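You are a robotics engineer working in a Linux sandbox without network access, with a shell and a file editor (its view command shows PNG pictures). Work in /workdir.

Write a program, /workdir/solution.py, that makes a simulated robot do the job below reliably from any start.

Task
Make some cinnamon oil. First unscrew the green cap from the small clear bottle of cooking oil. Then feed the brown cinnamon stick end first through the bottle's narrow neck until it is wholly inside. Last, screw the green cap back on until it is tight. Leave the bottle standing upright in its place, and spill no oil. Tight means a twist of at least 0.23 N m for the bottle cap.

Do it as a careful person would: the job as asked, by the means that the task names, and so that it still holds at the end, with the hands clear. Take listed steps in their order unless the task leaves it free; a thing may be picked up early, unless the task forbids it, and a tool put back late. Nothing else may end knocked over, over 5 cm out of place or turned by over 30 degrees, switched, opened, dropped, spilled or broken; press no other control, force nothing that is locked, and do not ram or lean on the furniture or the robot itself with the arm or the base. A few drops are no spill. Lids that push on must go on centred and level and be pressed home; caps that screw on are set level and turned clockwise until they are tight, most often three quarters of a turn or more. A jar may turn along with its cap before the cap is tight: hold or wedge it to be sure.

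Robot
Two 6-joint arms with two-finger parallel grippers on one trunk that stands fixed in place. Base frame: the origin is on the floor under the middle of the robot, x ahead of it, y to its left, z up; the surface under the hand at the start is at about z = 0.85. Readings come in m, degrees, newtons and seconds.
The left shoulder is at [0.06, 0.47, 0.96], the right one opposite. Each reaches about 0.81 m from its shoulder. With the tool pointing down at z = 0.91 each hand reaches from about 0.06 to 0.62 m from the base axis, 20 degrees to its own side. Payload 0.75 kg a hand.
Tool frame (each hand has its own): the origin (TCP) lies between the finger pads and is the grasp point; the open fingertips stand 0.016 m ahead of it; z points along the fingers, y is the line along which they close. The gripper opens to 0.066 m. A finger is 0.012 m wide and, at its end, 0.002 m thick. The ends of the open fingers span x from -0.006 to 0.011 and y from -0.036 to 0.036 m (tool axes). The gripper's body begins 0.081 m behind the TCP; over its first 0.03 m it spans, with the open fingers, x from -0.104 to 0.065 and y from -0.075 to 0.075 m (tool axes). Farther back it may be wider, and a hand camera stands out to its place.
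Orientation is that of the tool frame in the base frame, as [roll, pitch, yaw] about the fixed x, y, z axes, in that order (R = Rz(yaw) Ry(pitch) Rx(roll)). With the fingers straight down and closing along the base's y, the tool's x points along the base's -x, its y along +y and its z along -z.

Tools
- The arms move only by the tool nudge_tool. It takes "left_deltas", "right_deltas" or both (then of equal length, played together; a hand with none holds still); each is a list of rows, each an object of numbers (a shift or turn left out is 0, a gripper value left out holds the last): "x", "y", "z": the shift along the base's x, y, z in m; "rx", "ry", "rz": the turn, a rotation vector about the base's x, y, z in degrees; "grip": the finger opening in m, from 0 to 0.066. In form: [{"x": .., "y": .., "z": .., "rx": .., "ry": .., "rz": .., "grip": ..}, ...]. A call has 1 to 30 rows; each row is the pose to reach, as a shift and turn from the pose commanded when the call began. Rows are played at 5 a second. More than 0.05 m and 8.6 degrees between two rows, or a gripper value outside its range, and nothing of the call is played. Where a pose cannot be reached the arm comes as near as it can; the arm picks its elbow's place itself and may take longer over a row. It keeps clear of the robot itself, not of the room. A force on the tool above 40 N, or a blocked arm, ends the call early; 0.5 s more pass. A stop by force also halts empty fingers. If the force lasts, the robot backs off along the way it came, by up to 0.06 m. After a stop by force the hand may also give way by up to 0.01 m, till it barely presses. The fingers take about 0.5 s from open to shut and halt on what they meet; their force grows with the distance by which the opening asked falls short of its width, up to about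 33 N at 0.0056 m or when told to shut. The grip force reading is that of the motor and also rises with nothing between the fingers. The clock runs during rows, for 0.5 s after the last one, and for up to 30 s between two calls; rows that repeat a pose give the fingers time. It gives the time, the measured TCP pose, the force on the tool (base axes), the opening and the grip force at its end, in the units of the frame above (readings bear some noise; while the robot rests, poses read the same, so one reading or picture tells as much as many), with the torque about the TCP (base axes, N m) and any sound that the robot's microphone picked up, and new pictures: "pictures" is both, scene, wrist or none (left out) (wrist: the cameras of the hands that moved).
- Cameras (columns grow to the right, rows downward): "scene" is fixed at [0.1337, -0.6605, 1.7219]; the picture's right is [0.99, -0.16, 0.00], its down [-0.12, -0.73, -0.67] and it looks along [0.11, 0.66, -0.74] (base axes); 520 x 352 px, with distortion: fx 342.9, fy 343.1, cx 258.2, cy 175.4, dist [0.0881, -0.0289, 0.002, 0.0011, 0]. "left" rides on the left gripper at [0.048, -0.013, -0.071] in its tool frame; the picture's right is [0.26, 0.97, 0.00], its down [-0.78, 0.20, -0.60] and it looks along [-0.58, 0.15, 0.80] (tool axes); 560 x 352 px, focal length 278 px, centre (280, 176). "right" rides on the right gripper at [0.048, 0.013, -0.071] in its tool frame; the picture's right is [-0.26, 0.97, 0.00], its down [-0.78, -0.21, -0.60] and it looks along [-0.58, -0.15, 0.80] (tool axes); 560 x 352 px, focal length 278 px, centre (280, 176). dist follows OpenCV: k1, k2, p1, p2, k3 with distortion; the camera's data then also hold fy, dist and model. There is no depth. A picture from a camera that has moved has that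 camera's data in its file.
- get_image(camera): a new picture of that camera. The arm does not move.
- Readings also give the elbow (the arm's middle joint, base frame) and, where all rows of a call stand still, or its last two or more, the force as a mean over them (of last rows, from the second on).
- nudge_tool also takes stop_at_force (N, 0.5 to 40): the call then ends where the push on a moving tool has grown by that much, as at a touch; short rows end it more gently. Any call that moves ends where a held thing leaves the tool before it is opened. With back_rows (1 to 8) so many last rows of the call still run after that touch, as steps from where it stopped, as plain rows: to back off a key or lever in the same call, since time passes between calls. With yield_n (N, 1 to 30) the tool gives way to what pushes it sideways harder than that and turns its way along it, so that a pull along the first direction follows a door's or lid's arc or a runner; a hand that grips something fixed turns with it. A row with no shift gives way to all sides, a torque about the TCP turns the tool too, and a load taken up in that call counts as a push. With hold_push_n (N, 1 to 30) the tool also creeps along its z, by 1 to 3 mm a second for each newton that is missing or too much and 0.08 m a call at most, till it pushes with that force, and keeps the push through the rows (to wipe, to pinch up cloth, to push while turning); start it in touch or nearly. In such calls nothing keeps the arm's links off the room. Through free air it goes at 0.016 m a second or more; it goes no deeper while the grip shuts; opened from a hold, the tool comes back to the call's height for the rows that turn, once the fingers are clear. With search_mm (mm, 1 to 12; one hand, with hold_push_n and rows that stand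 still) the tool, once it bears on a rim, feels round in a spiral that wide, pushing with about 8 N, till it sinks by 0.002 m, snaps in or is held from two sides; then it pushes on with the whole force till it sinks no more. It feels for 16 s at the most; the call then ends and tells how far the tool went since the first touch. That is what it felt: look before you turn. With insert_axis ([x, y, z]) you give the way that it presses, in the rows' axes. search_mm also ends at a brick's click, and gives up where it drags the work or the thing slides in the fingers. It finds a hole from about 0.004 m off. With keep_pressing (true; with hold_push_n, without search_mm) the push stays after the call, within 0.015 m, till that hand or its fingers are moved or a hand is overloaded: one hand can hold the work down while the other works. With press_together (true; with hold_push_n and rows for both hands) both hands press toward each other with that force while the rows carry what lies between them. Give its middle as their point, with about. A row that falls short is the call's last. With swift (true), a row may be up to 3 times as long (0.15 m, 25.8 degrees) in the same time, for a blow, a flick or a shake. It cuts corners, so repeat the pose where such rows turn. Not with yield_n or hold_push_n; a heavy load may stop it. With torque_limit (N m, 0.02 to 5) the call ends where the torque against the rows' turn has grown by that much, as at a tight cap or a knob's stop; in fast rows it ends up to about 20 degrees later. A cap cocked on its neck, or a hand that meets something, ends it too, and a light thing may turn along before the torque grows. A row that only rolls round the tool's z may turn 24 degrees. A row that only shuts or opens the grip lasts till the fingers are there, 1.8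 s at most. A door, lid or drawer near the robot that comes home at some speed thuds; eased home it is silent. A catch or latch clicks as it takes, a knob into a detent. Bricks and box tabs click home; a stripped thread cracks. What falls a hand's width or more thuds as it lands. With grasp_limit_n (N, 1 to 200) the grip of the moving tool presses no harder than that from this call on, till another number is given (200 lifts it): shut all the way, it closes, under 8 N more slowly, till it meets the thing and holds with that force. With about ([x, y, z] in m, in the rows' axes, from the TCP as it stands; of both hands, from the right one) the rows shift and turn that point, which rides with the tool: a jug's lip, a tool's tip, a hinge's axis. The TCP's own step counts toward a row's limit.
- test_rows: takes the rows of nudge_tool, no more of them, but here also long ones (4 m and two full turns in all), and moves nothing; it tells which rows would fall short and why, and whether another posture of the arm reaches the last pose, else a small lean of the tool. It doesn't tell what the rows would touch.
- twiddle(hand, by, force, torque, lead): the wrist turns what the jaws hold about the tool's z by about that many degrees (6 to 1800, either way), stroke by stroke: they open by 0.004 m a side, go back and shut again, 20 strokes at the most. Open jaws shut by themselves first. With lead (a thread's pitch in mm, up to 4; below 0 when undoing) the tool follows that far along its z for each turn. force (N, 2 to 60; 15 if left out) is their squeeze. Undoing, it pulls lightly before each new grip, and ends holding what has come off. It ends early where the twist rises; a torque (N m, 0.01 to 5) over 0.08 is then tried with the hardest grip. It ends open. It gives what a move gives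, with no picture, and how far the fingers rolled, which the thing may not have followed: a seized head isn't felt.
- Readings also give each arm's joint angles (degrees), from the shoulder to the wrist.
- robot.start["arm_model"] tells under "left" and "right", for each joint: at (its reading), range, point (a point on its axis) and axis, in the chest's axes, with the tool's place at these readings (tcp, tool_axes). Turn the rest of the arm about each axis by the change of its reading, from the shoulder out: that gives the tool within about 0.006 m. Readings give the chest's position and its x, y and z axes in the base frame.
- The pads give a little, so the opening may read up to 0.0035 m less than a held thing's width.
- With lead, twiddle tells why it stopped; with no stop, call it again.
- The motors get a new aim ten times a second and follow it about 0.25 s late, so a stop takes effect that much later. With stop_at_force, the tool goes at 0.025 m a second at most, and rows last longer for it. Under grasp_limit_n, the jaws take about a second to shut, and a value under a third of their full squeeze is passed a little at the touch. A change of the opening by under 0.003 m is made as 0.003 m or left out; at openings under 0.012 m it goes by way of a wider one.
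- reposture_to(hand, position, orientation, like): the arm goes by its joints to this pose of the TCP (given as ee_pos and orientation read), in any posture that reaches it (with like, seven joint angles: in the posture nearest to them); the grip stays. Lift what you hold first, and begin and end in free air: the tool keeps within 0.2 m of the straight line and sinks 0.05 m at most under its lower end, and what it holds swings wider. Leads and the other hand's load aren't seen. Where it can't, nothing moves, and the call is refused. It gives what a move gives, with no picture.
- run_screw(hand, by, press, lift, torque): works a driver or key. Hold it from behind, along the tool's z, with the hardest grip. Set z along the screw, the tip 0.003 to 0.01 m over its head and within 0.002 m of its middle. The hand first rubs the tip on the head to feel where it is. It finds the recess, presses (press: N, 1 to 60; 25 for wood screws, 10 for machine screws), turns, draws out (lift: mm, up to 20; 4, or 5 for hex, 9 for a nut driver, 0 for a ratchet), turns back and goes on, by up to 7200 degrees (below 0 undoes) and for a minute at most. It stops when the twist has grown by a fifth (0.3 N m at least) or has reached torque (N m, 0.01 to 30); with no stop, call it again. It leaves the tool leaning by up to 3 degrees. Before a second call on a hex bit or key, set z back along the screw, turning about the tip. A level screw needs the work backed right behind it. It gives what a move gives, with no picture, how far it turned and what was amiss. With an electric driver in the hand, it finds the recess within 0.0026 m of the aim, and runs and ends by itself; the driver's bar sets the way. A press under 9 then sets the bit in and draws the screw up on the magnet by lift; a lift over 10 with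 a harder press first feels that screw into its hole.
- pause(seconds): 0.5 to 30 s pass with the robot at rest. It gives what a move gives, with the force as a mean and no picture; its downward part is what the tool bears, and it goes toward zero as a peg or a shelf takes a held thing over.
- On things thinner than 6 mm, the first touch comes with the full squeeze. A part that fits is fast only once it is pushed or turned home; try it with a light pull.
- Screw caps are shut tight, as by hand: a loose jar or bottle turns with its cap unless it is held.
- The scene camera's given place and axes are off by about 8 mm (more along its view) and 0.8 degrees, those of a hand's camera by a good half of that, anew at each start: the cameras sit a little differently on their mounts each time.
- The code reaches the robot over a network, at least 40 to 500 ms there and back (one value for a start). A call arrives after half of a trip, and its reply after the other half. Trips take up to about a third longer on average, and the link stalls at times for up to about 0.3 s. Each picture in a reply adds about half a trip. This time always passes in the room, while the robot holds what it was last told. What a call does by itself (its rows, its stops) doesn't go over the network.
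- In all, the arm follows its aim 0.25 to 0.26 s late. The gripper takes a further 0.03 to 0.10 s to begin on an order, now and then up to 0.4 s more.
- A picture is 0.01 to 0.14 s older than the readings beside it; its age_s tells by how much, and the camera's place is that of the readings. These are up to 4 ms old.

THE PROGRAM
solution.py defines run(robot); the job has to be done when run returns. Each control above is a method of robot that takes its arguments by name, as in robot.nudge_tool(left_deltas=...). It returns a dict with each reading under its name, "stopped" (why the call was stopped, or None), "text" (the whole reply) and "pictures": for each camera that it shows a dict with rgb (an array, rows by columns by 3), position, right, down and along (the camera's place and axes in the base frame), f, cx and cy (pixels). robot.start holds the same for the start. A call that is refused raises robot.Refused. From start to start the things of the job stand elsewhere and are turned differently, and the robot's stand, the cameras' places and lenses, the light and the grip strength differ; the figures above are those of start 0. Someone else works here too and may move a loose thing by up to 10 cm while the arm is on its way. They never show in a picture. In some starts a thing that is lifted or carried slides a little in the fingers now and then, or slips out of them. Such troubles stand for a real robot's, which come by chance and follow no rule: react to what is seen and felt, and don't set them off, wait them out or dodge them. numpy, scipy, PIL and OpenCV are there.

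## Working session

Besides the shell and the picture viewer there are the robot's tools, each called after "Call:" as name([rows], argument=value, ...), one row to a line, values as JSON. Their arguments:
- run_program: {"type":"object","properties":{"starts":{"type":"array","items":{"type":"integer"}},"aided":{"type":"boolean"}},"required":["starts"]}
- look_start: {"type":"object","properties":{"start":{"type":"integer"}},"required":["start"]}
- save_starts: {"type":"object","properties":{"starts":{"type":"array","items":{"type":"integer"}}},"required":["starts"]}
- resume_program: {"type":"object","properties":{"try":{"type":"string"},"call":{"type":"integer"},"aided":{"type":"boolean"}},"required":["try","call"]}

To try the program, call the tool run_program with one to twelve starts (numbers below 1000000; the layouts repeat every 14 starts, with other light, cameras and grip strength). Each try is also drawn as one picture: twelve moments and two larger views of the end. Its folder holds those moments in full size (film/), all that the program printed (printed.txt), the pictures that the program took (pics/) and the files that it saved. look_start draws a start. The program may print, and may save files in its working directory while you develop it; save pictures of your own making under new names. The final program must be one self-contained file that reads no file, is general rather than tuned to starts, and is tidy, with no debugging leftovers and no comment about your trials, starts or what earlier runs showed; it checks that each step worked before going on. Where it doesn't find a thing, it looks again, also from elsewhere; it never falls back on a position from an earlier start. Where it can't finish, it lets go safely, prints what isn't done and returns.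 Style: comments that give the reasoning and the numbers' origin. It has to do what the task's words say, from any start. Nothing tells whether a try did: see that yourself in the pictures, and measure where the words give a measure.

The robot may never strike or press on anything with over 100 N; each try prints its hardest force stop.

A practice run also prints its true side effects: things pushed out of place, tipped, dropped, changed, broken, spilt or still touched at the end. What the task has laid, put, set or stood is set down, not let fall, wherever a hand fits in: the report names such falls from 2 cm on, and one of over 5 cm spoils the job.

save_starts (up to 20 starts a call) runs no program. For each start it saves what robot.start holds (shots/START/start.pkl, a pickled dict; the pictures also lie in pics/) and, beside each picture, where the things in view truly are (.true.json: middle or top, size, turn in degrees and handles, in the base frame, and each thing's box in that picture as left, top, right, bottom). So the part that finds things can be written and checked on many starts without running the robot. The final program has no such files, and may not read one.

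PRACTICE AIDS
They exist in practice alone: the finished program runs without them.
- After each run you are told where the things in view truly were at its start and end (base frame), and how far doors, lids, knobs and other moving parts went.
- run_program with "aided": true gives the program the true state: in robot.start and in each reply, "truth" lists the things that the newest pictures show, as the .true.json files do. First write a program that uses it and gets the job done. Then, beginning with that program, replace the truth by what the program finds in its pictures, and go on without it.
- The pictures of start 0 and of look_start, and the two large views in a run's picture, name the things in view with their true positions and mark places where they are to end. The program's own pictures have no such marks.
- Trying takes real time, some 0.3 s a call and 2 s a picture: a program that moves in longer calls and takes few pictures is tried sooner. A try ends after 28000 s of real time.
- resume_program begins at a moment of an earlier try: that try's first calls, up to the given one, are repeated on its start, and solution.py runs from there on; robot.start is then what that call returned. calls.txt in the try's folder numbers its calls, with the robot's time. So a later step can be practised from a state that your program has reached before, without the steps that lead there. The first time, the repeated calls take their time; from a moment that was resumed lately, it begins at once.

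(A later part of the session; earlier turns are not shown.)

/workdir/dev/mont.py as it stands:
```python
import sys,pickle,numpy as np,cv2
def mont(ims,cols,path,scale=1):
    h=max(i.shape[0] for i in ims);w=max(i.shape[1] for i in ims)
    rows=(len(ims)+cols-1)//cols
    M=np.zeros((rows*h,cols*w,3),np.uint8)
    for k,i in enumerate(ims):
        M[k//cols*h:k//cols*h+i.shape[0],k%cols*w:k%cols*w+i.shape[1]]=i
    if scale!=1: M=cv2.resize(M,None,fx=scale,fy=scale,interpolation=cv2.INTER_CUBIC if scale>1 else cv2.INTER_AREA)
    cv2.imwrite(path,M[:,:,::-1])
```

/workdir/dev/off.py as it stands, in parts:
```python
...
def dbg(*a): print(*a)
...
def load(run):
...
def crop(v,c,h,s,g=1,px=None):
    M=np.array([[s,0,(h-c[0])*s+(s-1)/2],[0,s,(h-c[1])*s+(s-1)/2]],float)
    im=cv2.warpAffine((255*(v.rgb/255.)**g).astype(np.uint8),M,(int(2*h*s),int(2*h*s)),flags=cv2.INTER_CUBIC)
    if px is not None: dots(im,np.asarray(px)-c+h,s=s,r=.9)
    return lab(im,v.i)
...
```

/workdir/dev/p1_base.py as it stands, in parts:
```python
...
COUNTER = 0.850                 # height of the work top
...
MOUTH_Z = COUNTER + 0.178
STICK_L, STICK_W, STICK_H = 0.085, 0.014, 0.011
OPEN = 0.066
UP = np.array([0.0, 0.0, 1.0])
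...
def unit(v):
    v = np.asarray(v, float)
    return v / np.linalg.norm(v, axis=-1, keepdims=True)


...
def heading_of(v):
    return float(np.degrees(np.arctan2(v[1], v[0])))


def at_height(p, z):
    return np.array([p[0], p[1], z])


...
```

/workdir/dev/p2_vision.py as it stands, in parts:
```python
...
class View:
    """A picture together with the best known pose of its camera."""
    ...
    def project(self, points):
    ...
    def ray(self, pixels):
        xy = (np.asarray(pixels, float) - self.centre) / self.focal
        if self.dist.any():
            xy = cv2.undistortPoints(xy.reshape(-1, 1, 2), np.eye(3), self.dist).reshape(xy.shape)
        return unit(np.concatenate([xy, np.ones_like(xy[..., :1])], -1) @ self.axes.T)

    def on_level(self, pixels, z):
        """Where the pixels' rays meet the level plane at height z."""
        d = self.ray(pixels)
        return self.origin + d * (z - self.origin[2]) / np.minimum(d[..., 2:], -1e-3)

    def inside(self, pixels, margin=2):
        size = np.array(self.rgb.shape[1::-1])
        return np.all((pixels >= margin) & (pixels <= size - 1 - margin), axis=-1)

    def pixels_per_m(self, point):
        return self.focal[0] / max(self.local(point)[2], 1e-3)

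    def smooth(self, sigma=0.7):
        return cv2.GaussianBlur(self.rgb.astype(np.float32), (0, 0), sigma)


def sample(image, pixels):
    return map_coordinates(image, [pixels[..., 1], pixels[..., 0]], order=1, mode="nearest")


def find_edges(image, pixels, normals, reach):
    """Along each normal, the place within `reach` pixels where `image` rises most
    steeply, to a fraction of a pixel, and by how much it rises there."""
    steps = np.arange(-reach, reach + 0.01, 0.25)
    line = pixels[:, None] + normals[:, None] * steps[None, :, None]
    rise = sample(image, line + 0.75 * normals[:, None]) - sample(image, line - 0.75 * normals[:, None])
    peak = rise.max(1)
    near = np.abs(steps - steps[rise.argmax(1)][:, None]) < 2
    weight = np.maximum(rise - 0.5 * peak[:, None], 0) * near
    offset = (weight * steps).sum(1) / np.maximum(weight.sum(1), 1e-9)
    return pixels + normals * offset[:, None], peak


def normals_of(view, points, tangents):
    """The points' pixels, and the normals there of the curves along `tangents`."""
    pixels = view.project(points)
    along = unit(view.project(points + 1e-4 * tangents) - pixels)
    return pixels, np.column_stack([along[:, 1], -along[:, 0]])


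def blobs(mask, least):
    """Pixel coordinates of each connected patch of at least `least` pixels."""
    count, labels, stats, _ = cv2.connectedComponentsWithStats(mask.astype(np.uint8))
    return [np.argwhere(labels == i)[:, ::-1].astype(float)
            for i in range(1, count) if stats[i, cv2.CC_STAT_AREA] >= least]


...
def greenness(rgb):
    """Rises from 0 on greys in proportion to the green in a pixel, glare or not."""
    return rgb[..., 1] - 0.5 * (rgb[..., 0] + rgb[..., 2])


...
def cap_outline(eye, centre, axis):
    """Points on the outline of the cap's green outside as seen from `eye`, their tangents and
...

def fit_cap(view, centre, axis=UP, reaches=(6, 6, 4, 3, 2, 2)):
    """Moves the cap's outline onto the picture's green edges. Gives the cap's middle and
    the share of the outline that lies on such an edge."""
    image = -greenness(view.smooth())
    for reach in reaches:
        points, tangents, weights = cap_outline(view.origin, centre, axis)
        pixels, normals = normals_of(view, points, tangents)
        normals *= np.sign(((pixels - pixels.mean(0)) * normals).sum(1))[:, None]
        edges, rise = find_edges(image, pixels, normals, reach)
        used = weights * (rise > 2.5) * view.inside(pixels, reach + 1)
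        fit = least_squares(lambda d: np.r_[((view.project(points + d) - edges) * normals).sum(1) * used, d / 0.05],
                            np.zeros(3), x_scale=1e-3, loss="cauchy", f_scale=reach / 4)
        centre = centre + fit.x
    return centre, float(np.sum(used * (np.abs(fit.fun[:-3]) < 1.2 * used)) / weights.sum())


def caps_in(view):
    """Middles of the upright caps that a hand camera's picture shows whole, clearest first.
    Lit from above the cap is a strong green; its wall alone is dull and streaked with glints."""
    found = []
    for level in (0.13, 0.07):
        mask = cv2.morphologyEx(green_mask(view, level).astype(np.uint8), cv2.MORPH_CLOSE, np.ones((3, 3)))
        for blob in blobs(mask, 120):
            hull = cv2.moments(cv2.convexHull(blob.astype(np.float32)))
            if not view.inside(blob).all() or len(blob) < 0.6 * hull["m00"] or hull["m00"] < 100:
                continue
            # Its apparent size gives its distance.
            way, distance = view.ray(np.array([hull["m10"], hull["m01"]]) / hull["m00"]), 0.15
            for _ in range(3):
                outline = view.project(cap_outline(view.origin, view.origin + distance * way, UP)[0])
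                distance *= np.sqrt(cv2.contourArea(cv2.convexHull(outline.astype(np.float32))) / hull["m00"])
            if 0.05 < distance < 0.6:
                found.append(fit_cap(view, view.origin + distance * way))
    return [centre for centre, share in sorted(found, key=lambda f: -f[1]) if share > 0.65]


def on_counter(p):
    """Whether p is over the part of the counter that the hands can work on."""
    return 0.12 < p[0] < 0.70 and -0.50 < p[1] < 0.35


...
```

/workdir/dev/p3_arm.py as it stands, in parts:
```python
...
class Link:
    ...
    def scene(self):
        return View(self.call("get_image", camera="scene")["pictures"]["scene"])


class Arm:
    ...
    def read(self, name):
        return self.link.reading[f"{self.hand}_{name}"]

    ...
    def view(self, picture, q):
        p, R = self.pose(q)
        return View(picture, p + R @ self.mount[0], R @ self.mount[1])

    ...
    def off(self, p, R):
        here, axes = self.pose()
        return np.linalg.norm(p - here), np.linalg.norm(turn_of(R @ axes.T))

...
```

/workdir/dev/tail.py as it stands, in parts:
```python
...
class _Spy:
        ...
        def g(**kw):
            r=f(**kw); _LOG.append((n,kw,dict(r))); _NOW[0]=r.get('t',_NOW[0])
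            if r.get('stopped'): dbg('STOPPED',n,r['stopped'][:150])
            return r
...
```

View /workdir/dev/m.png

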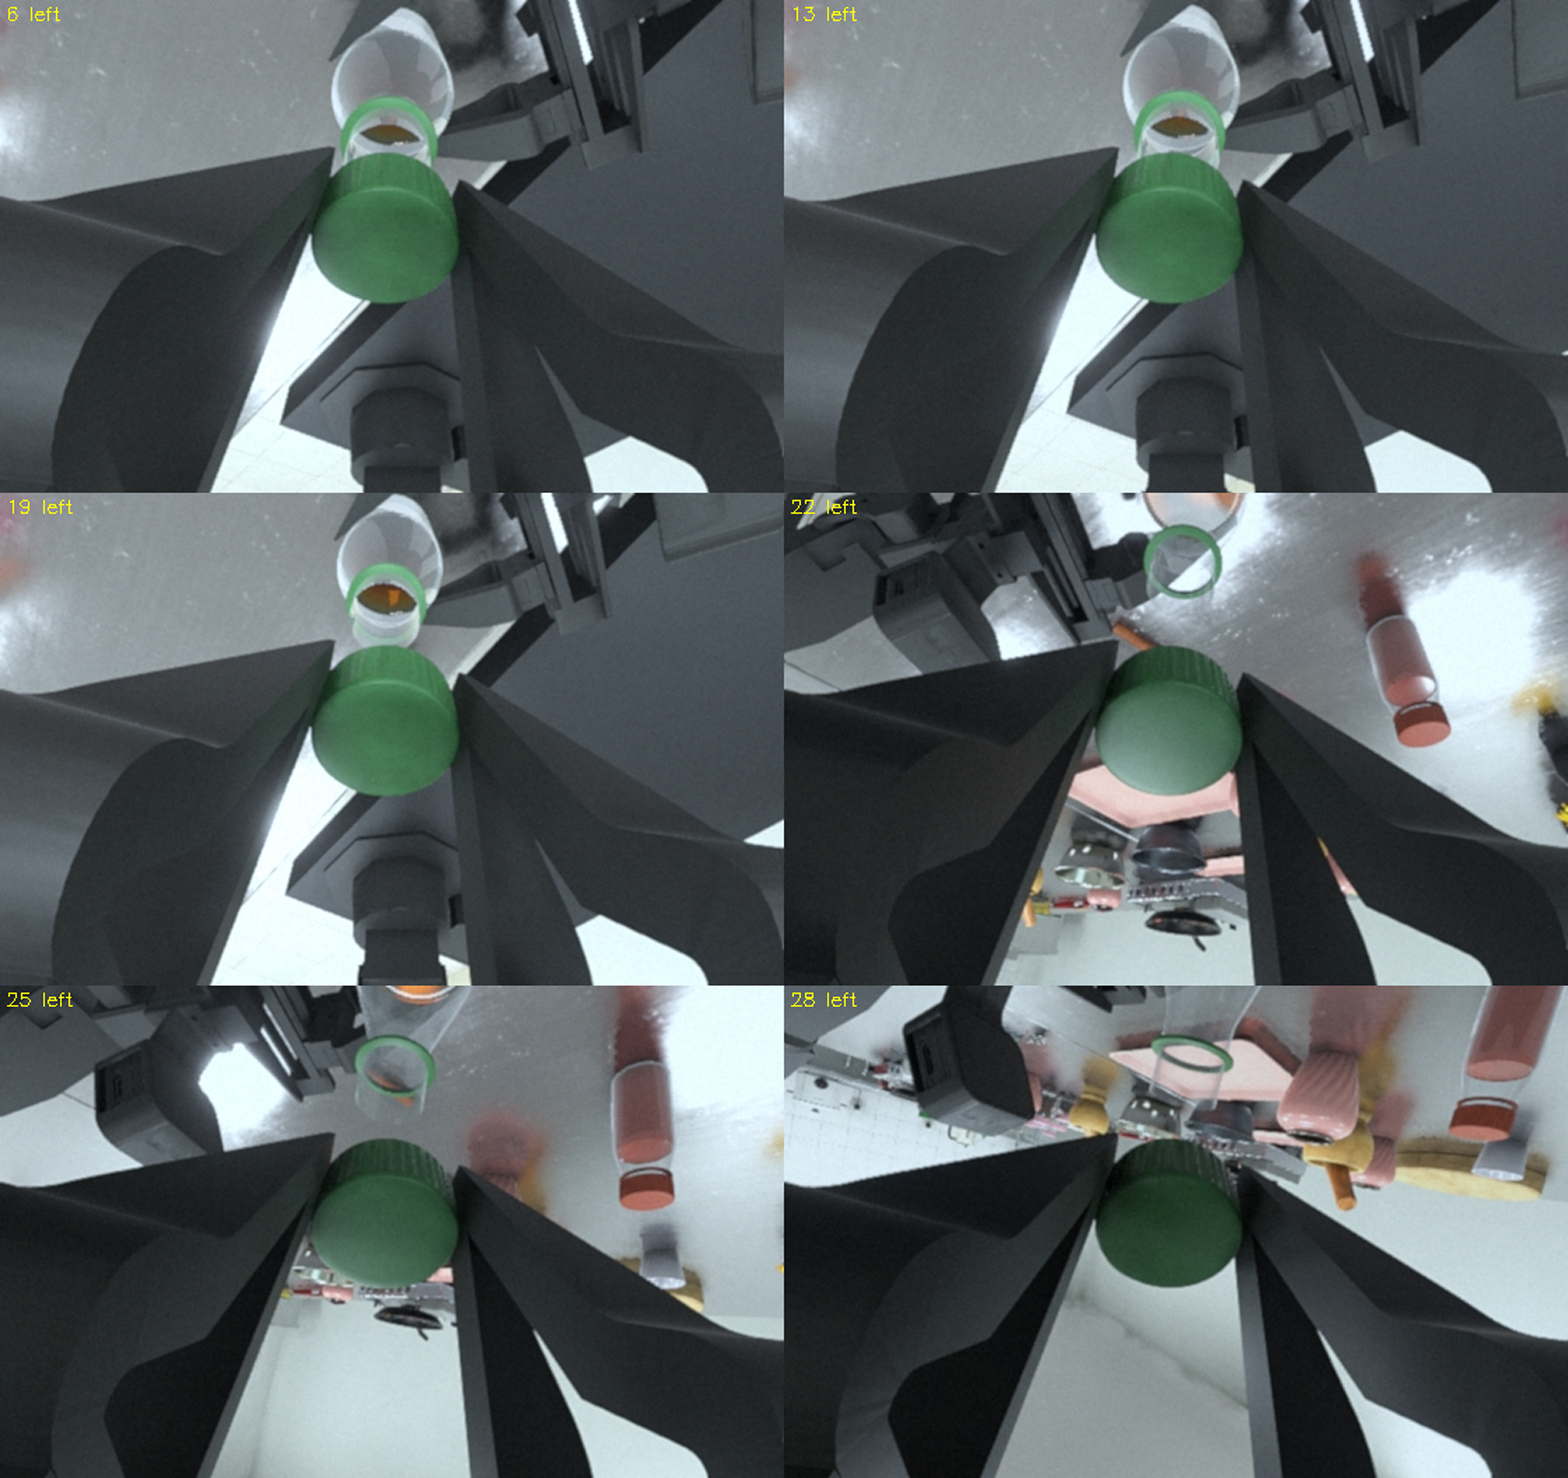

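```bash
cd /workdir; cat > dev/t3.py <<'E'
exec(open('/workdir/dev/off.py').read().split("if __name__")[0])
import json
ims=[]; sizes=set()
for s in range(40):
    st=pickle.load(open(f'/workdir/shots/{s}/start.pkl','rb')); v=View(st['pictures']['scene']); v.i=s
    th=json.load(open(glob.glob(f'/workdir/shots/{s}/pics/*scene.true.json')[0]))['things']
    t=[x for x in th if 'stick' in x['name'] and 'cinn' in x['name']]
    sizes|={(x['name'],tuple(x['size'])) for x in th if 'cinn' in x['name'] or 'oil' in x['name']}
    if not t: print(s,'not in view'); continue
    ims.append(crop(v,v.project(np.array(t[0]['centre'])),33,3))
print(sizes)
mont(ims,8,'/workdir/dev/m.png',1)
E
python3 dev/t3.py
```

```text
{('cooking oil bottle', (0.054, 0.054, 0.178)), ('cinnamon stick', (0.085, 0.014, 0.011))}
```

View /workdir/dev/m.png

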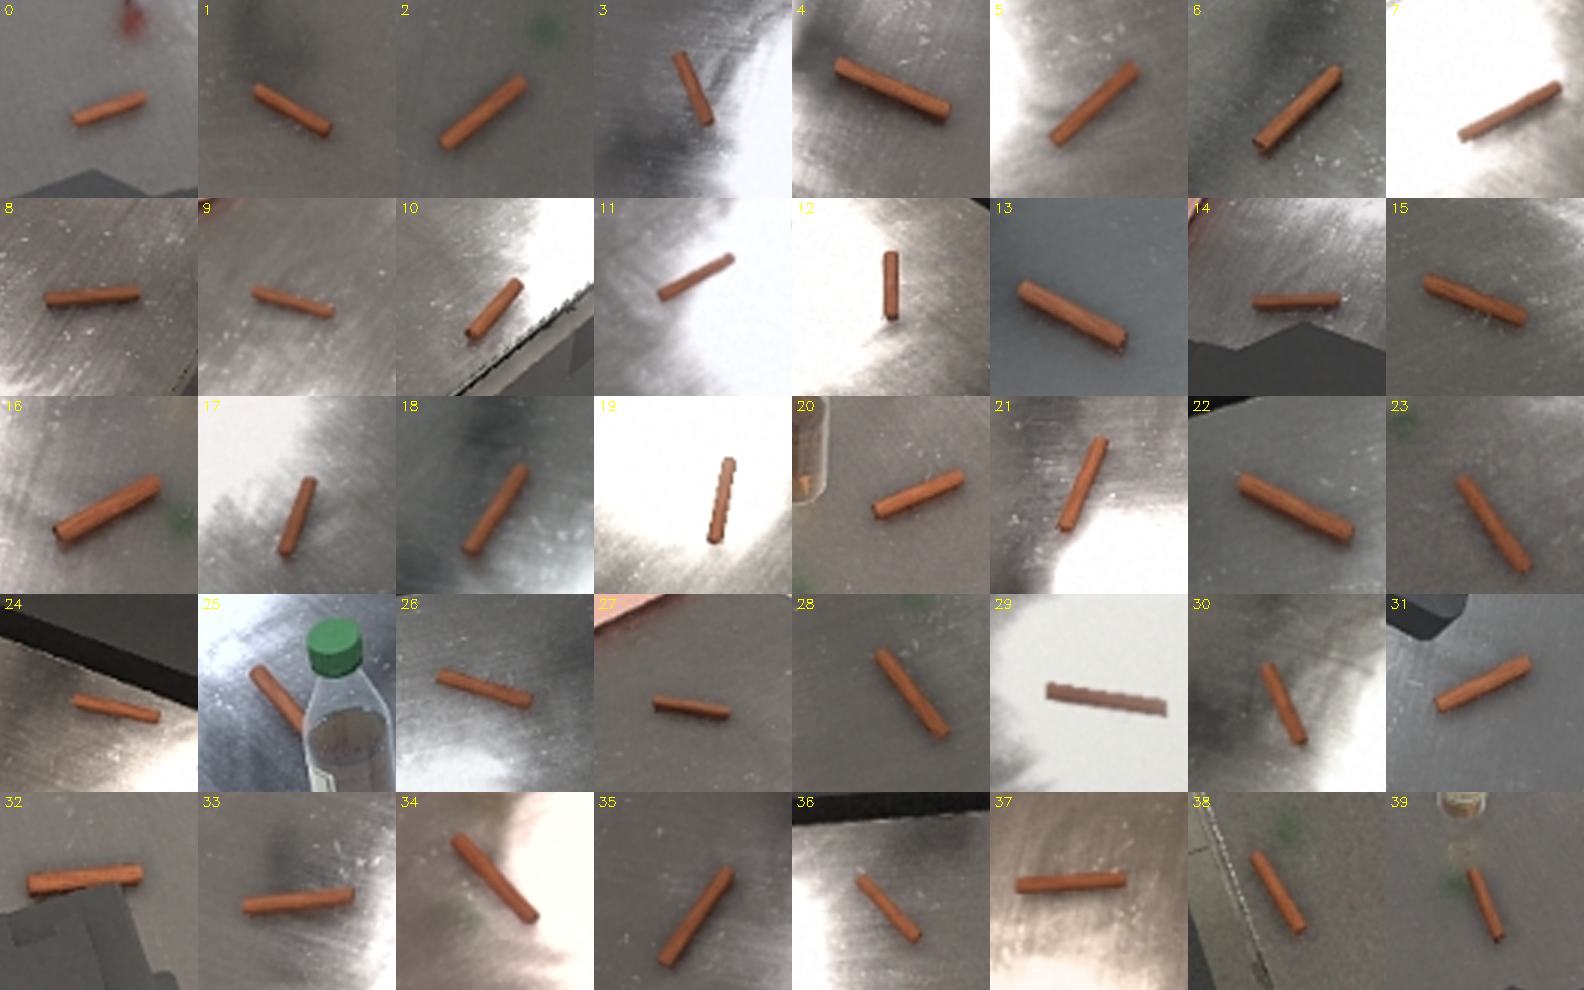

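```bash
cd /workdir; cat > dev/t4.py <<'E'
exec(open('/workdir/dev/off.py').read().split("if __name__")[0])
import json
# colour statistics of the stick in scene pictures
def cands(view):
    rgb=view.smooth(0.6); r,g,b=np.moveaxis(rgb,-1,0); out=[]
    for level in (0.30,0.21,0.13):
        mask=((r-g)/(r+20)>level)
        for blob in blobs(mask,15):
            if view.ray(blob)[:,2].max()>-0.2: continue
            pts=view.on_level(blob,COUNTER+STICK_H/2); mid=pts.mean(0)
            if not on_counter(mid): continue
            var,vec=np.linalg.eigh(np.cov(pts[:,:2].T)); w,l=np.sqrt(12*np.maximum(var,0))
            col=np.array([sample(c,blob).mean() for c in (r,g,b)])
            out.append((level,mid,heading_of(vec[:,1]),l,w,col))
    return out
for s in range(40):
    st=pickle.load(open(f'/workdir/shots/{s}/start.pkl','rb')); v=View(st['pictures']['scene']); v.i=s
    th=json.load(open(glob.glob(f'/workdir/shots/{s}/pics/*scene.true.json')[0]))['things']
    t=[x for x in th if 'cinn' in x['name']][0]; c=np.array(t['centre'])
    line=f'{s:2d}'; other=''
    for level,mid,h,l,w,col in cands(v):
        hue=(col[1]-col[2])/(col[0]-col[2])
        if np.linalg.norm(mid-c)<.045: line+=f' | {level} l{l*1e3:.0f} w{w*1e3:.0f} h{hue:.2f} e{np.linalg.norm(mid-c)*1e3:.0f}'
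        elif .05<l<.12 and w<.03: other+=f' [{level} {mid[:2].round(2)} l{l*1e3:.0f} w{w*1e3:.0f} h{hue:.2f}]'
    print(line,'  X',other)
L,V=load('012_start0'); ims=[]
for k in [6,13,19,22,25,28,36,39]:
    v=V[k]; c=np.array([.3305,.1205,1.010]); phi=np.linspace(0,6.28,24)[:,None]
    ims.append(crop(v,v.project(c),40,5,0.8))
mont(ims,4,'/workdir/dev/m.png',1)
E
python3 dev/t4.py
```

```text
 0 | 0.3 l75 w12 h0.30 e15 | 0.21 l82 w20 h0.30 e14 | 0.13 l88 w25 h0.30 e14   X  [0.13 [0.31 0.07] l77 w20 h0.41]
 1 | 0.3 l81 w15 h0.32 e14 | 0.21 l87 w21 h0.31 e14 | 0.13 l92 w26 h0.32 e14   X  [0.3 [0.64 0.2 ] l72 w28 h0.16]
 2 | 0.3 l79 w11 h0.32 e15 | 0.21 l85 w16 h0.32 e15 | 0.13 l88 w19 h0.32 e16   X 
 3 | 0.3 l74 w7 h0.29 e14 | 0.21 l85 w12 h0.28 e13 | 0.13 l90 w15 h0.27 e13   X 
 4 | 0.3 l79 w15 h0.31 e9 | 0.21 l84 w21 h0.31 e10 | 0.13 l86 w27 h0.31 e9   X 
 5 | 0.3 l80 w10 h0.31 e5 | 0.21 l85 w15 h0.31 e5 | 0.13 l87 w19 h0.31 e5   X 
 6 | 0.3 l77 w11 h0.35 e13 | 0.21 l86 w18 h0.35 e13 | 0.13 l89 w22 h0.35 e13   X 
 7 | 0.21 l74 w11 h0.31 e29 | 0.13 l80 w17 h0.31 e28   X  [0.21 [ 0.7  -0.22] l52 w20 h0.24]
 8 | 0.3 l79 w12 h0.31 e7 | 0.21 l83 w19 h0.31 e7 | 0.13 l88 w25 h0.31 e7   X 
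 9 | 0.3 l71 w8 h0.32 e9 | 0.21 l82 w17 h0.32 e8 | 0.13 l87 w23 h0.32 e7   X  [0.13 [ 0.27 -0.03] l55 w15 h0.43]
10 | 0.3 l78 w9 h0.32 e17 | 0.21 l85 w14 h0.32 e18 | 0.13 l92 w17 h0.32 e19   X 
11 | 0.21 l75 w10 h0.25 e22 | 0.13 l85 w14 h0.23 e24   X  [0.21 [0.6  0.28] l112 w30 h0.08]
12 | 0.3 l32 w6 h0.29 e3 | 0.21 l86 w12 h0.30 e18 | 0.13 l95 w12 h0.30 e18   X  [0.13 [0.51 0.05] l71 w25 h0.42]
13 | 0.3 l78 w11 h0.32 e20 | 0.21 l85 w18 h0.31 e20 | 0.13 l88 w22 h0.31 e20   X  [0.3 [0.69 0.24] l84 w29 h0.09]
14 | 0.3 l72 w7 h0.31 e7 | 0.21 l79 w19 h0.30 e8 | 0.13 l83 w26 h0.30 e9   X 
15 | 0.3 l78 w12 h0.33 e9 | 0.21 l83 w17 h0.33 e9 | 0.13 l86 w20 h0.34 e9   X  [0.13 [0.49 0.09] l52 w20 h0.49]
16 | 0.3 l81 w15 h0.31 e12 | 0.21 l87 w19 h0.30 e13 | 0.13 l90 w24 h0.30 e13   X 
17 | 0.3 l69 w6 h0.31 e32 | 0.21 l83 w12 h0.31 e26 | 0.13 l88 w16 h0.30 e26   X 
18 | 0.3 l77 w7 h0.33 e14 | 0.21 l86 w15 h0.33 e14 | 0.13 l91 w19 h0.32 e14   X  [0.21 [ 0.67 -0.35] l119 w11 h0.20]
19 | 0.21 l73 w9 h0.33 e25 | 0.13 l84 w11 h0.33 e24   X 
20 | 0.3 l82 w17 h0.32 e23 | 0.21 l88 w22 h0.32 e23 | 0.13 l91 w29 h0.32 e23   X 
21 | 0.3 l85 w11 h0.32 e15 | 0.21 l90 w15 h0.31 e15 | 0.13 l93 w18 h0.31 e15   X 
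22 | 0.3 l77 w13 h0.33 e11 | 0.21 l83 w19 h0.33 e11 | 0.13 l86 w23 h0.33 e11   X 
23 | 0.3 l80 w11 h0.32 e24 | 0.21 l84 w16 h0.32 e24 | 0.13 l88 w20 h0.31 e24   X 
24 | 0.3 l78 w13 h0.32 e23 | 0.21 l83 w18 h0.32 e22 | 0.13 l88 w24 h0.33 e22   X 
25 | 0.21 l70 w12 h0.28 e14 | 0.13 l75 w14 h0.26 e14   X 
26 | 0.3 l78 w9 h0.31 e11 | 0.21 l86 w14 h0.31 e12 | 0.13 l90 w19 h0.31 e12   X  [0.13 [0.62 0.01] l70 w19 h0.14] [0.13 [ 0.59 -0.11] l55 w13 h0.17]
27 | 0.3 l73 w12 h0.32 e28 | 0.21 l80 w26 h0.32 e26 | 0.13 l86 w37 h0.33 e26   X  [0.3 [0.64 0.23] l99 w24 h0.13]
28 | 0.3 l80 w11 h0.33 e16 | 0.21 l85 w16 h0.33 e16 | 0.13 l89 w20 h0.33 e16   X 
29 | 0.21 l35 w6 h0.26 e11 | 0.13 l77 w11 h0.27 e9   X 
30 | 0.3 l80 w9 h0.34 e8 | 0.21 l87 w13 h0.34 e8 | 0.13 l92 w16 h0.34 e9   X 
31 | 0.3 l76 w11 h0.32 e9 | 0.21 l83 w16 h0.32 e9 | 0.13 l86 w20 h0.32 e9   X 
32 | 0.3 l85 w13 h0.33 e16 | 0.21 l89 w17 h0.33 e16 | 0.13 l91 w20 h0.33 e15   X  [0.21 [0.52 0.03] l95 w29 h0.15] [0.21 [ 0.64 -0.24] l120 w11 h0.22]
33 | 0.3 l78 w13 h0.31 e9 | 0.21 l83 w19 h0.31 e9 | 0.13 l86 w24 h0.30 e9   X 
34 | 0.3 l81 w11 h0.27 e15 | 0.21 l85 w16 h0.27 e15 | 0.13 l89 w21 h0.28 e15   X  [0.21 [0.54 0.13] l94 w27 h0.14] [0.13 [0.64 0.3 ] l101 w8 h0.24]
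35 | 0.3 l81 w12 h0.31 e23 | 0.21 l84 w17 h0.31 e22 | 0.13 l88 w22 h0.30 e23   X 
36 | 0.3 l81 w9 h0.31 e19 | 0.21 l84 w16 h0.31 e19 | 0.13 l90 w21 h0.31 e18   X 
37 | 0.3 l81 w12 h0.32 e20 | 0.21 l86 w17 h0.32 e20 | 0.13 l90 w24 h0.33 e19   X 
38 | 0.3 l83 w11 h0.33 e10 | 0.21 l89 w16 h0.34 e9 | 0.13 l93 w20 h0.35 e9   X 
39 | 0.3 l78 w9 h0.32 e15 | 0.21 l85 w15 h0.33 e14 | 0.13 l90 w19 h0.33 e14   X  [0.3 [0.68 0.22] l68 w18 h0.11] [0.21 [0.68 0.23] l118 w30 h0.12]
```

View /workdir/dev/m.png

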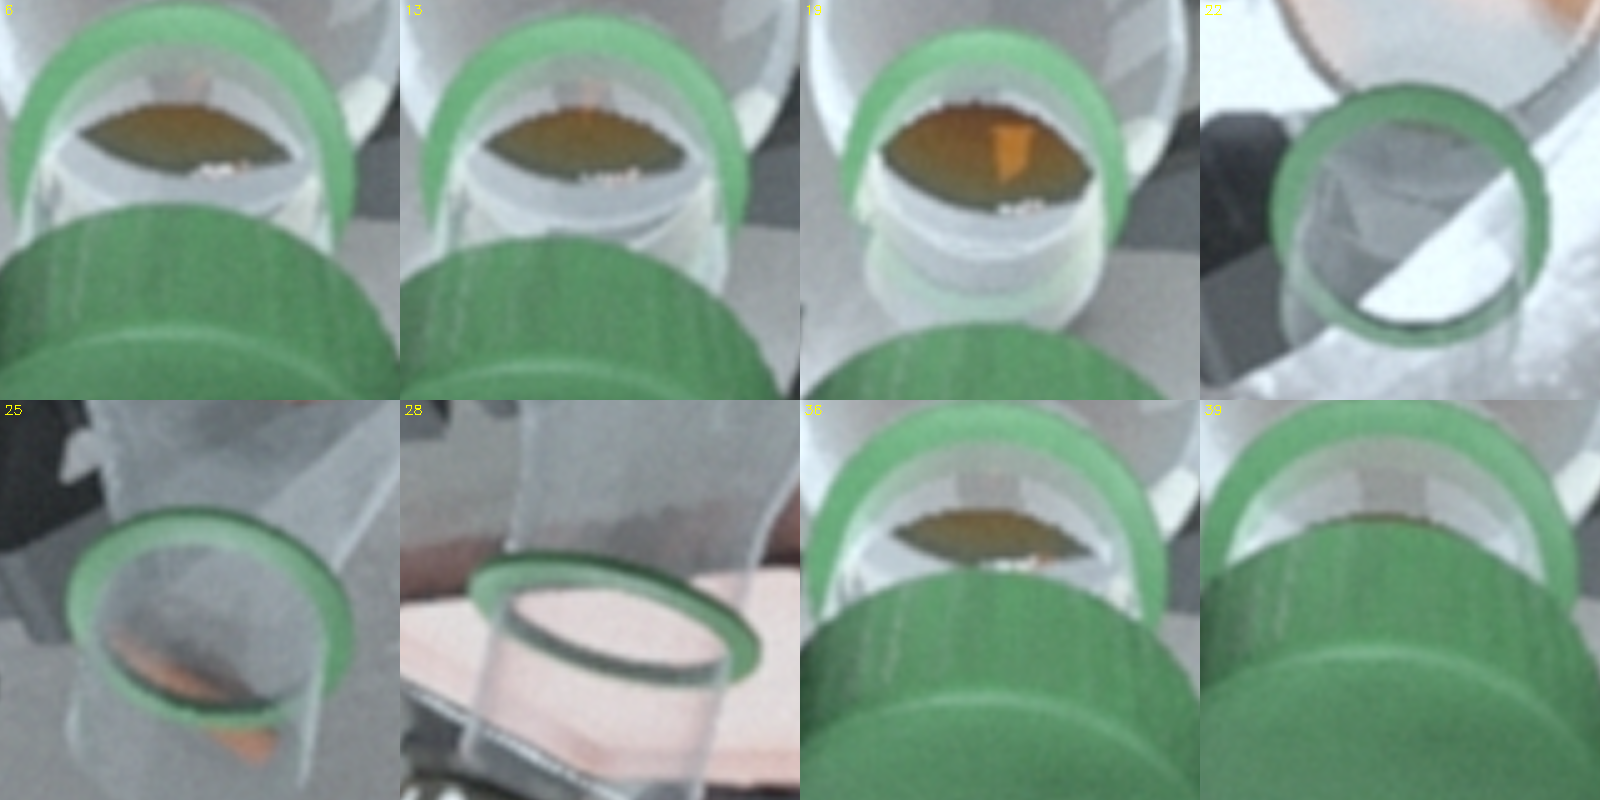

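```bash
cd /workdir; cat > dev/t5.py <<'E'
exec(open('/workdir/dev/off.py').read().split("if __name__")[0])
st=pickle.load(open('/workdir/runs/010_start0/state.pkl','rb')); mo,ma=st['L'][2]
ims=[]
for run,ks in (('011_start0',[15,18,19,20,22,25,28,33]),('012_start0',[6,36,53,57,63])):
    L,V=load(run)
    for k in ks:
        v=V[k]; v.origin,v.axes=mo,ma
        c,sh=fit_cap(v,np.array([0,0,.005]),-UP); print(run,k,(c*1e3).round(1),round(sh,2))
        ims.append(crop(v,v.project(c),75,2.6,0.7,v.project(cap_outline(v.origin,c,-UP)[0])))
mont(ims[:8],4,'/workdir/dev/m.png',1)
E
python3 dev/t5.py
```

```text
011_start0 15 [-1.1 -0.1  5.4] 0.83
011_start0 18 [-2.8  0.3  6.5] 0.87
011_start0 19 [-3.2  0.5  6.8] 0.89
011_start0 20 [-3.1  0.4  6.7] 0.88
011_start0 22 [-2.9  0.4  6.7] 0.88
011_start0 25 [-3.1  0.4  7. ] 0.88
011_start0 28 [-3.   0.6  7. ] 0.88
011_start0 33 [-3.2  0.6  7.2] 0.91
012_start0 6 [-3.3  0.6  7.2] 0.95
012_start0 36 [-3.6  0.6  7.7] 0.92
012_start0 53 [-3.3  0.4  7.4] 0.85
012_start0 57 [-4.1  0.4  8. ] 0.83
012_start0 63 [-3.3  0.4  6.9] 0.94
```

View /workdir/dev/m.png

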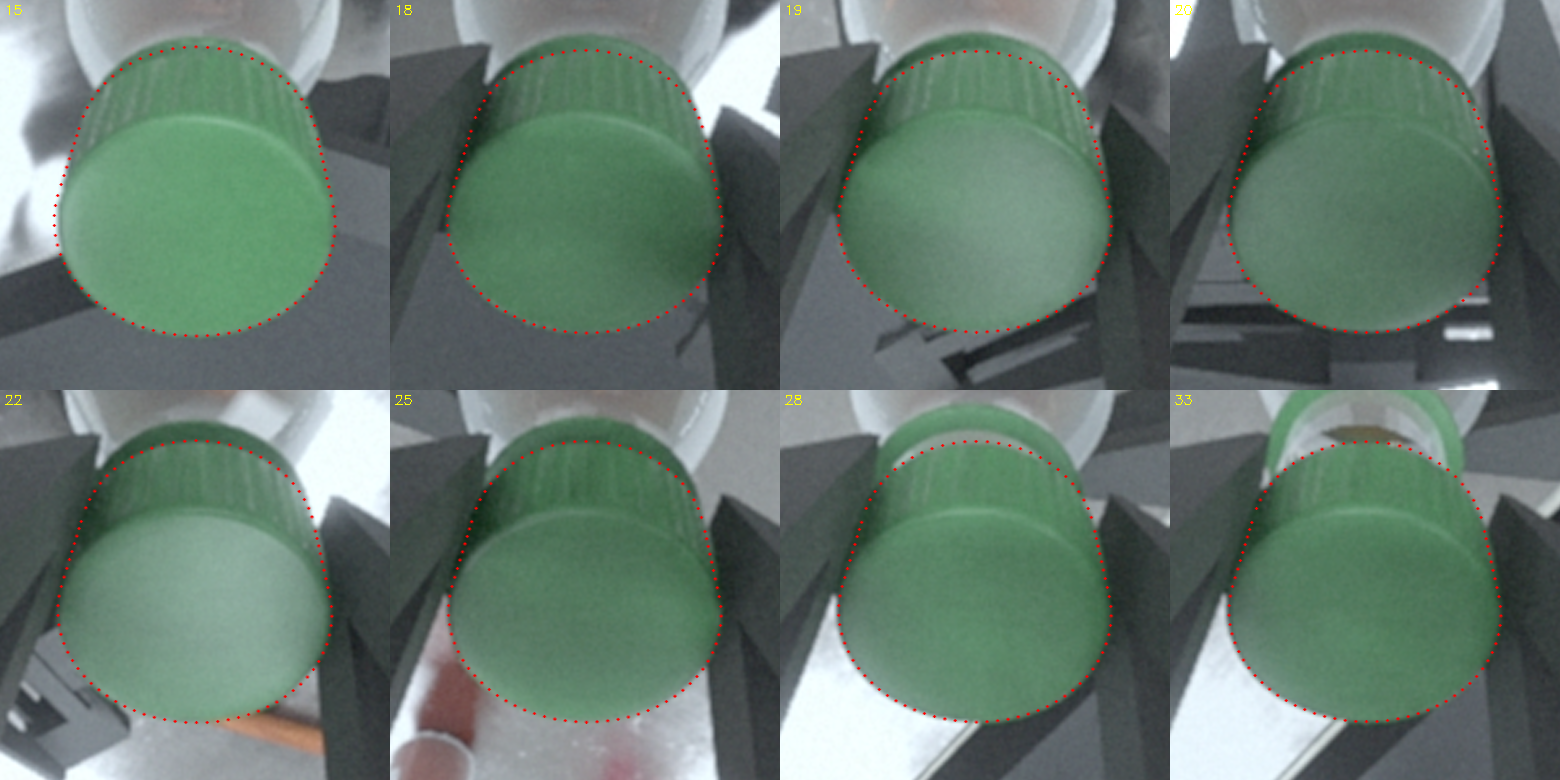

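```bash
cd /workdir; python3 - <<'E'
s=open('dev/p2_vision.py').read()
# shared peak finder, ridges
a=s.index('def find_edges'); b=s.index('def normals_of')
s=s[:a]+'''def find_peaks(measure, pixels, normals, reach):
    """Along each normal, the place within `reach` pixels where `measure` is greatest,
    to a fraction of a pixel, and how great it is there."""
    steps = np.arange(-reach, reach + 0.01, 0.25)
    value = measure(pixels[:, None] + normals[:, None] * steps[None, :, None], normals[:, None])
    peak = value.max(1)
    near = np.abs(steps - steps[value.argmax(1)][:, None]) < 2
    weight = np.maximum(value - 0.5 * peak[:, None], 0) * near
    offset = (weight * steps).sum(1) / np.maximum(weight.sum(1), 1e-9)
    return pixels + normals * offset[:, None], peak


def find_edges(image, pixels, normals, reach):
    """Where `image` rises most steeply along each normal, and by how much."""
    return find_peaks(lambda at, n: sample(image, at + 0.75 * n) - sample(image, at - 0.75 * n), pixels, normals, reach)


'''+s[b:]
a=s.index('def fit_cap'); b=s.index('def caps_in(')
s=s[:a]+'''def fit_cap(view, centre, axis=UP, play=0.05, reaches=(6, 6, 4, 3, 2, 2)):
    """Moves the cap's outline onto the picture's green edges, by about `play` at most along
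    its axis. Gives the cap's middle and the share of the outline that lies on such an edge."""
    image, start = -greenness(view.smooth()), centre
    for reach in reaches:
        points, tangents, weights = cap_outline(view.origin, centre, axis)
        pixels, normals = normals_of(view, points, tangents)
        normals *= np.sign(((pixels - pixels.mean(0)) * normals).sum(1))[:, None]
        edges, rise = find_edges(image, pixels, normals, reach)
        used = weights * (rise > 2.5) * view.inside(pixels, reach + 1)

        def misfit(d):
            gaps = ((view.project(points + d) - edges) * normals).sum(1) * used
            return np.r_[softened(gaps, reach / 4), d / 0.05, (centre + d - start) @ axis / play]
        fit = least_squares(misfit, np.zeros(3), x_scale=1e-3)
        share = np.sum(used * (np.abs(((view.project(points + fit.x) - edges) * normals).sum(1)) < 1.2)) / weights.sum()
        centre = centre + fit.x
    return centre, float(share)


'''+s[b:]
a=s.index('def blobs')
s=s[:a]+'''def softened(gaps, scale):
    """Misfits whose squares grow only slowly beyond `scale` (Cauchy), so that stray edges count little."""
    return np.sign(gaps) * scale * np.sqrt(np.log1p((gaps / scale) ** 2))


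'''+s[a:]
s+='''

# ---- the green tamper ring: it stays on the clear neck and marks the open mouth

def find_ring(view, near, within, play=0.05):
    """The middle of the ring, sought up to `within` from `near` at the standing bottle's
    height and then let move up or down by about `play`; or None."""
    image = greenness(view.smooth())
    phi = np.linspace(0, 2 * np.pi, 40, endpoint=False)
    out = np.column_stack([np.cos(phi), np.sin(phi), 0 * phi])
    tangents = np.cross(UP, out)
    # The far half shows only faintly through the neck, and a held cap may hide it.
    weights = np.where(out @ unit(at_height(view.origin - near, 0)) > -0.2, 1.0, 0.3)
    width = 0.003 * view.pixels_per_m(at_height(near, RING_Z)) + 0.5

    def ridge(at, n):
        return sample(image, at) - np.maximum(sample(image, at + width * n), sample(image, at - width * n))

    steps = np.arange(-within, within, 0.0012)
    centres = at_height(near, RING_Z) + np.stack(np.meshgrid(steps, steps, [0.0]), -1).reshape(-1, 3)
    centres = centres[view.inside(view.project(centres), 6)]
    if not len(centres):
        return None
    normals = normals_of(view, at_height(near, RING_Z) + RING_R * out, tangents)[1]
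    score = np.clip(ridge(view.project(centres[:, None] + RING_R * out[::2]), normals[::2]), -4, 14) @ weights[::2]
    centre = centres[np.argmax(score)]
    for reach in (4, 3, 2, 2):
        points = centre + RING_R * out
        pixels, normals = normals_of(view, points, tangents)
        ridges, height = find_peaks(ridge, pixels, normals, reach)
        used = weights * (height > 4) * view.inside(pixels, reach + 1)

        def gaps(d):
            return ((view.project(points + d) - ridges) * normals).sum(1)
        fit = least_squares(lambda d: np.r_[softened(gaps(d) * used, 0.7), d / 0.05, (centre[2] + d[2] - RING_Z) / play],
                            np.zeros(3), x_scale=1e-3)
        share = np.sum(used * (np.abs(gaps(fit.x)) < 1.2)) / weights.sum()
        centre = centre + fit.x
    dbg("ring", centre, round(share, 2))
    return centre if share > 0.5 else None


# ---- the cinnamon stick

def redness(rgb):
    return (rgb[..., 0] - rgb[..., 1]) / (rgb[..., 0] + 20)


def hue(rgb):
    """Where green lies between blue (0) and red (1): 0.25 to 0.35 on the stick in 40 scene
    pictures, under 0.2 on pink and red things, over 0.4 on the oil and on pale wood."""
    return (rgb[..., 1] - rgb[..., 2]) / np.maximum(rgb[..., 0] - rgb[..., 2], 1)


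def sticks_in(view):
    """Sticks that the picture shows lying on the counter, likeliest first: (middle, direction, length)."""
    rgb, found = view.smooth(0.6), []
    for level in (0.30, 0.21, 0.13):      # glare pales the stick; its mirror image widens it
        for blob in blobs(redness(rgb) > level, 15):
            if not view.inside(blob).all() or view.ray(blob)[:, 2].max() > -0.2:
                continue
            points = view.on_level(blob, COUNTER + STICK_H / 2)
            spread, ways = np.linalg.eigh(np.cov(points[:, :2].T))
            way = at_height(ways[:, 1], 0)
            along = (points - points.mean(0)) @ way
            middle = points.mean(0) + way * (along.max() + along.min()) / 2
            length, width = np.ptp(along), np.sqrt(12 * max(spread[0], 0))
            colour = hue(rgb[blob[:, 1].astype(int), blob[:, 0].astype(int)].mean(0))
            doubt = np.hypot((length - STICK_L) / 0.007, (colour - 0.31) / 0.04) + max(0, width - 0.018) / 0.004
            if on_counter(middle) and width > 0.005 and doubt < 4:
                found.append((doubt, middle, way, length))
    found.sort(key=lambda f: f[0])
    return [f[1:] for i, f in enumerate(found) if all(np.linalg.norm(f[1] - g[1]) > 0.03 for g in found[:i])]


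def hanging_stick(view, grip, tip):
    """Two pixels on the middle line of the stick that is expected to run from `grip` (just
    clear of the fingers) to `tip`; the second is its free end. None if it isn't seen."""
    rgb = view.smooth(0.6)
    image = np.clip(redness(rgb), 0, 0.3) * np.exp(-((hue(rgb) - 0.31) / 0.16) ** 2)
    top, end = view.project(np.array([grip, tip]))
    scale, length = view.pixels_per_m(tip), np.linalg.norm(end - top)
    half = (STICK_W + STICK_H) / 4 * scale

    def contrast(at, n):
        return (sample(image, at + 0.45 * half * n) + sample(image, at - 0.45 * half * n)
                - sample(image, at + 1.6 * half * n) - sample(image, at - 1.6 * half * n)) / 2

    # It may have swung or slid in the fingers: try lines up to 40 degrees and 15 mm off.
    swung = np.arctan2(*(end - top)[::-1]) + np.radians(np.arange(-40, 41, 2.0))
    ways = np.column_stack([np.cos(swung), np.sin(swung)])[:, None, None]
    normals = ways[..., ::-1] * [1, -1]
    lines = (top + normals * np.arange(-0.015 * scale, 0.015 * scale)[:, None, None]
             + ways * np.linspace(0, 0.75 * length, 16)[:, None])
    score = contrast(lines, normals).mean(2)
    i, j = np.unravel_index(np.argmax(score), score.shape)
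    top, way, normal = lines[i, j, 0], ways[i, 0, 0], normals[i, 0, 0]
    if score[i, j] < 0.06:
        return None
    # The end is where the middle line stops looking like the stick.
    steps = np.arange(0, length + 0.025 * scale, 0.5)
    likeness = sum(sample(image, top + way * steps[:, None] + k * half * normal) for k in (-0.4, 0, 0.4)) / 3
    own = np.median(likeness[steps < 0.6 * length])
    reach = steps[np.argmax(np.cumsum(np.minimum(likeness, own) - own / 2))]
    # Its two edges give the middle line to a fraction of a pixel.
    steps = np.linspace(0.05, 0.92, 24) * reach
    line, normals = top + way * steps[:, None], np.tile(normal, (24, 1))
    (one, rise), (other, fall) = (find_edges(-image, line + side * half * normal, side * normals, 4) for side in (1, -1))
    offsets, used = ((one + other) / 2 - line) @ normal, np.minimum(rise, fall) > 0.1 * own
    if used.sum() < 8:
        return None
    a, b = least_squares(lambda x: softened((x[0] + x[1] * steps / reach - offsets)[used], 0.5), [0.0, 0.0]).x
    return np.array([top + a * normal, top + reach * way + (a + b) * normal])
'''
open('dev/p2_vision.py','w').write(s)
s=open('dev/p1_base.py').read()
s=s.replace("STICK_L, STICK_W","RING_R, RING_Z = 0.0144, COUNTER + 0.1605       # middle line of the tamper ring\nSTICK_L, STICK_W")
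open('dev/p1_base.py','w').write(s)
E
cat > dev/t6.py <<'E'
exec(open('/workdir/dev/off.py').read().split("if __name__")[0])
import time
L,V=load('012_start0'); ims=[]
phi=np.linspace(0,6.28,40)[:,None]; out=np.hstack([np.cos(phi),np.sin(phi),0*phi])
for k in [6,13,19,22,25,28,36,39]:
    v=V[k]; t=time.time(); c=find_ring(v,np.array([.33,.12,1]),.03); c2=find_ring(v,np.array([.33,.12,1]),.12,play=1e-4); print(k,time.time()-t)
    if c is not None: ims.append(crop(v,v.project(c),40,5,0.8,v.project(c+RING_R*out)))
mont(ims,4,'/workdir/dev/m.png',1)
import json
for s in range(40):
    st=pickle.load(open(f'/workdir/shots/{s}/start.pkl','rb')); v=View(st['pictures']['scene']); v.i=s
    th=json.load(open(glob.glob(f'/workdir/shots/{s}/pics/*scene.true.json')[0]))['things']
    t=[x for x in th if 'cinn' in x['name']][0]; c=np.array(t['centre'])
    print(s,[(round(np.linalg.norm(m-c)*1e3),round((heading_of(w)-t['yaw']+90)%180-90),round(l*1e3)) for m,w,l in sticks_in(v)],end='; ')
E
python3 dev/t6.py
```

```text
ring [0.3338 0.1191 1.0146] 0.84
ring [0.3332 0.12   1.0105] 0.76
6 0.17786264419555664
ring [0.3336 0.1192 1.0146] 0.85
ring [0.333  0.12   1.0105] 0.81
13 0.1217505931854248
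ring [0.3333 0.1196 1.0116] 0.93
ring [0.3332 0.1198 1.0105] 0.95
19 0.11953997611999512
ring [0.3328 0.1203 1.0125] 1.0
ring [0.3335 0.1196 1.0105] 1.0
22 0.10648894309997559
ring [0.333  0.1197 1.0115] 1.0
ring [0.3337 0.119  1.0105] 1.0
25 0.11126351356506348
ring [0.3366 0.1166 1.0098] 1.0
ring [0.3354 0.1179 1.0105] 1.0
28 0.119384765625
ring [0.333  0.1192 1.0134] 0.8
ring [0.3326 0.1198 1.0105] 0.77
36 0.14040517807006836
ring [0.3328 0.1193 1.0129] 0.68
ring [0.3324 0.1199 1.0105] 0.68
39 0.12889575958251953
0 [(14, 0, 87), (179, 64, 71)]; 1 [(14, 0, 81)]; 2 [(15, 0, 87)]; 3 [(14, 0, 86)]; 4 [(10, -2, 80)]; 5 [(5, 0, 85)]; 6 [(13, 1, 80)]; 7 [(27, 1, 81)]; 8 [(7, -1, 83)]; 9 [(8, 0, 84)]; 10 [(15, 0, 89)]; 11 [(25, 2, 77)]; 12 [(19, 1, 91)]; 13 [(20, -1, 87)]; 14 [(9, -2, 80)]; 15 [(10, -1, 85)]; 16 [(12, 0, 84)]; 17 [(24, 1, 86)]; 18 [(13, 1, 89)]; 19 [(24, 0, 85)]; 20 [(23, 1, 85)]; 21 [(16, 1, 86)]; 22 [(10, -1, 85)]; 23 [(22, -1, 87)]; 24 [(23, 1, 86)]; 25 [(14, -2, 80)]; 26 [(13, 0, 86)]; 27 [(28, -2, 74)]; 28 [(15, 0, 82)]; 29 [(10, 0, 78)]; 30 [(9, 0, 80)]; 31 [(9, -1, 85)]; 32 [(14, 1, 82)]; 33 [(9, -1, 85)]; 34 [(13, 0, 84)]; 35 [(21, 0, 86)]; 36 [(17, -1, 88)]; 37 [(20, -1, 87)]; 38 [(10, 1, 85)]; 39 [(13, 0, 86)]; 
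```

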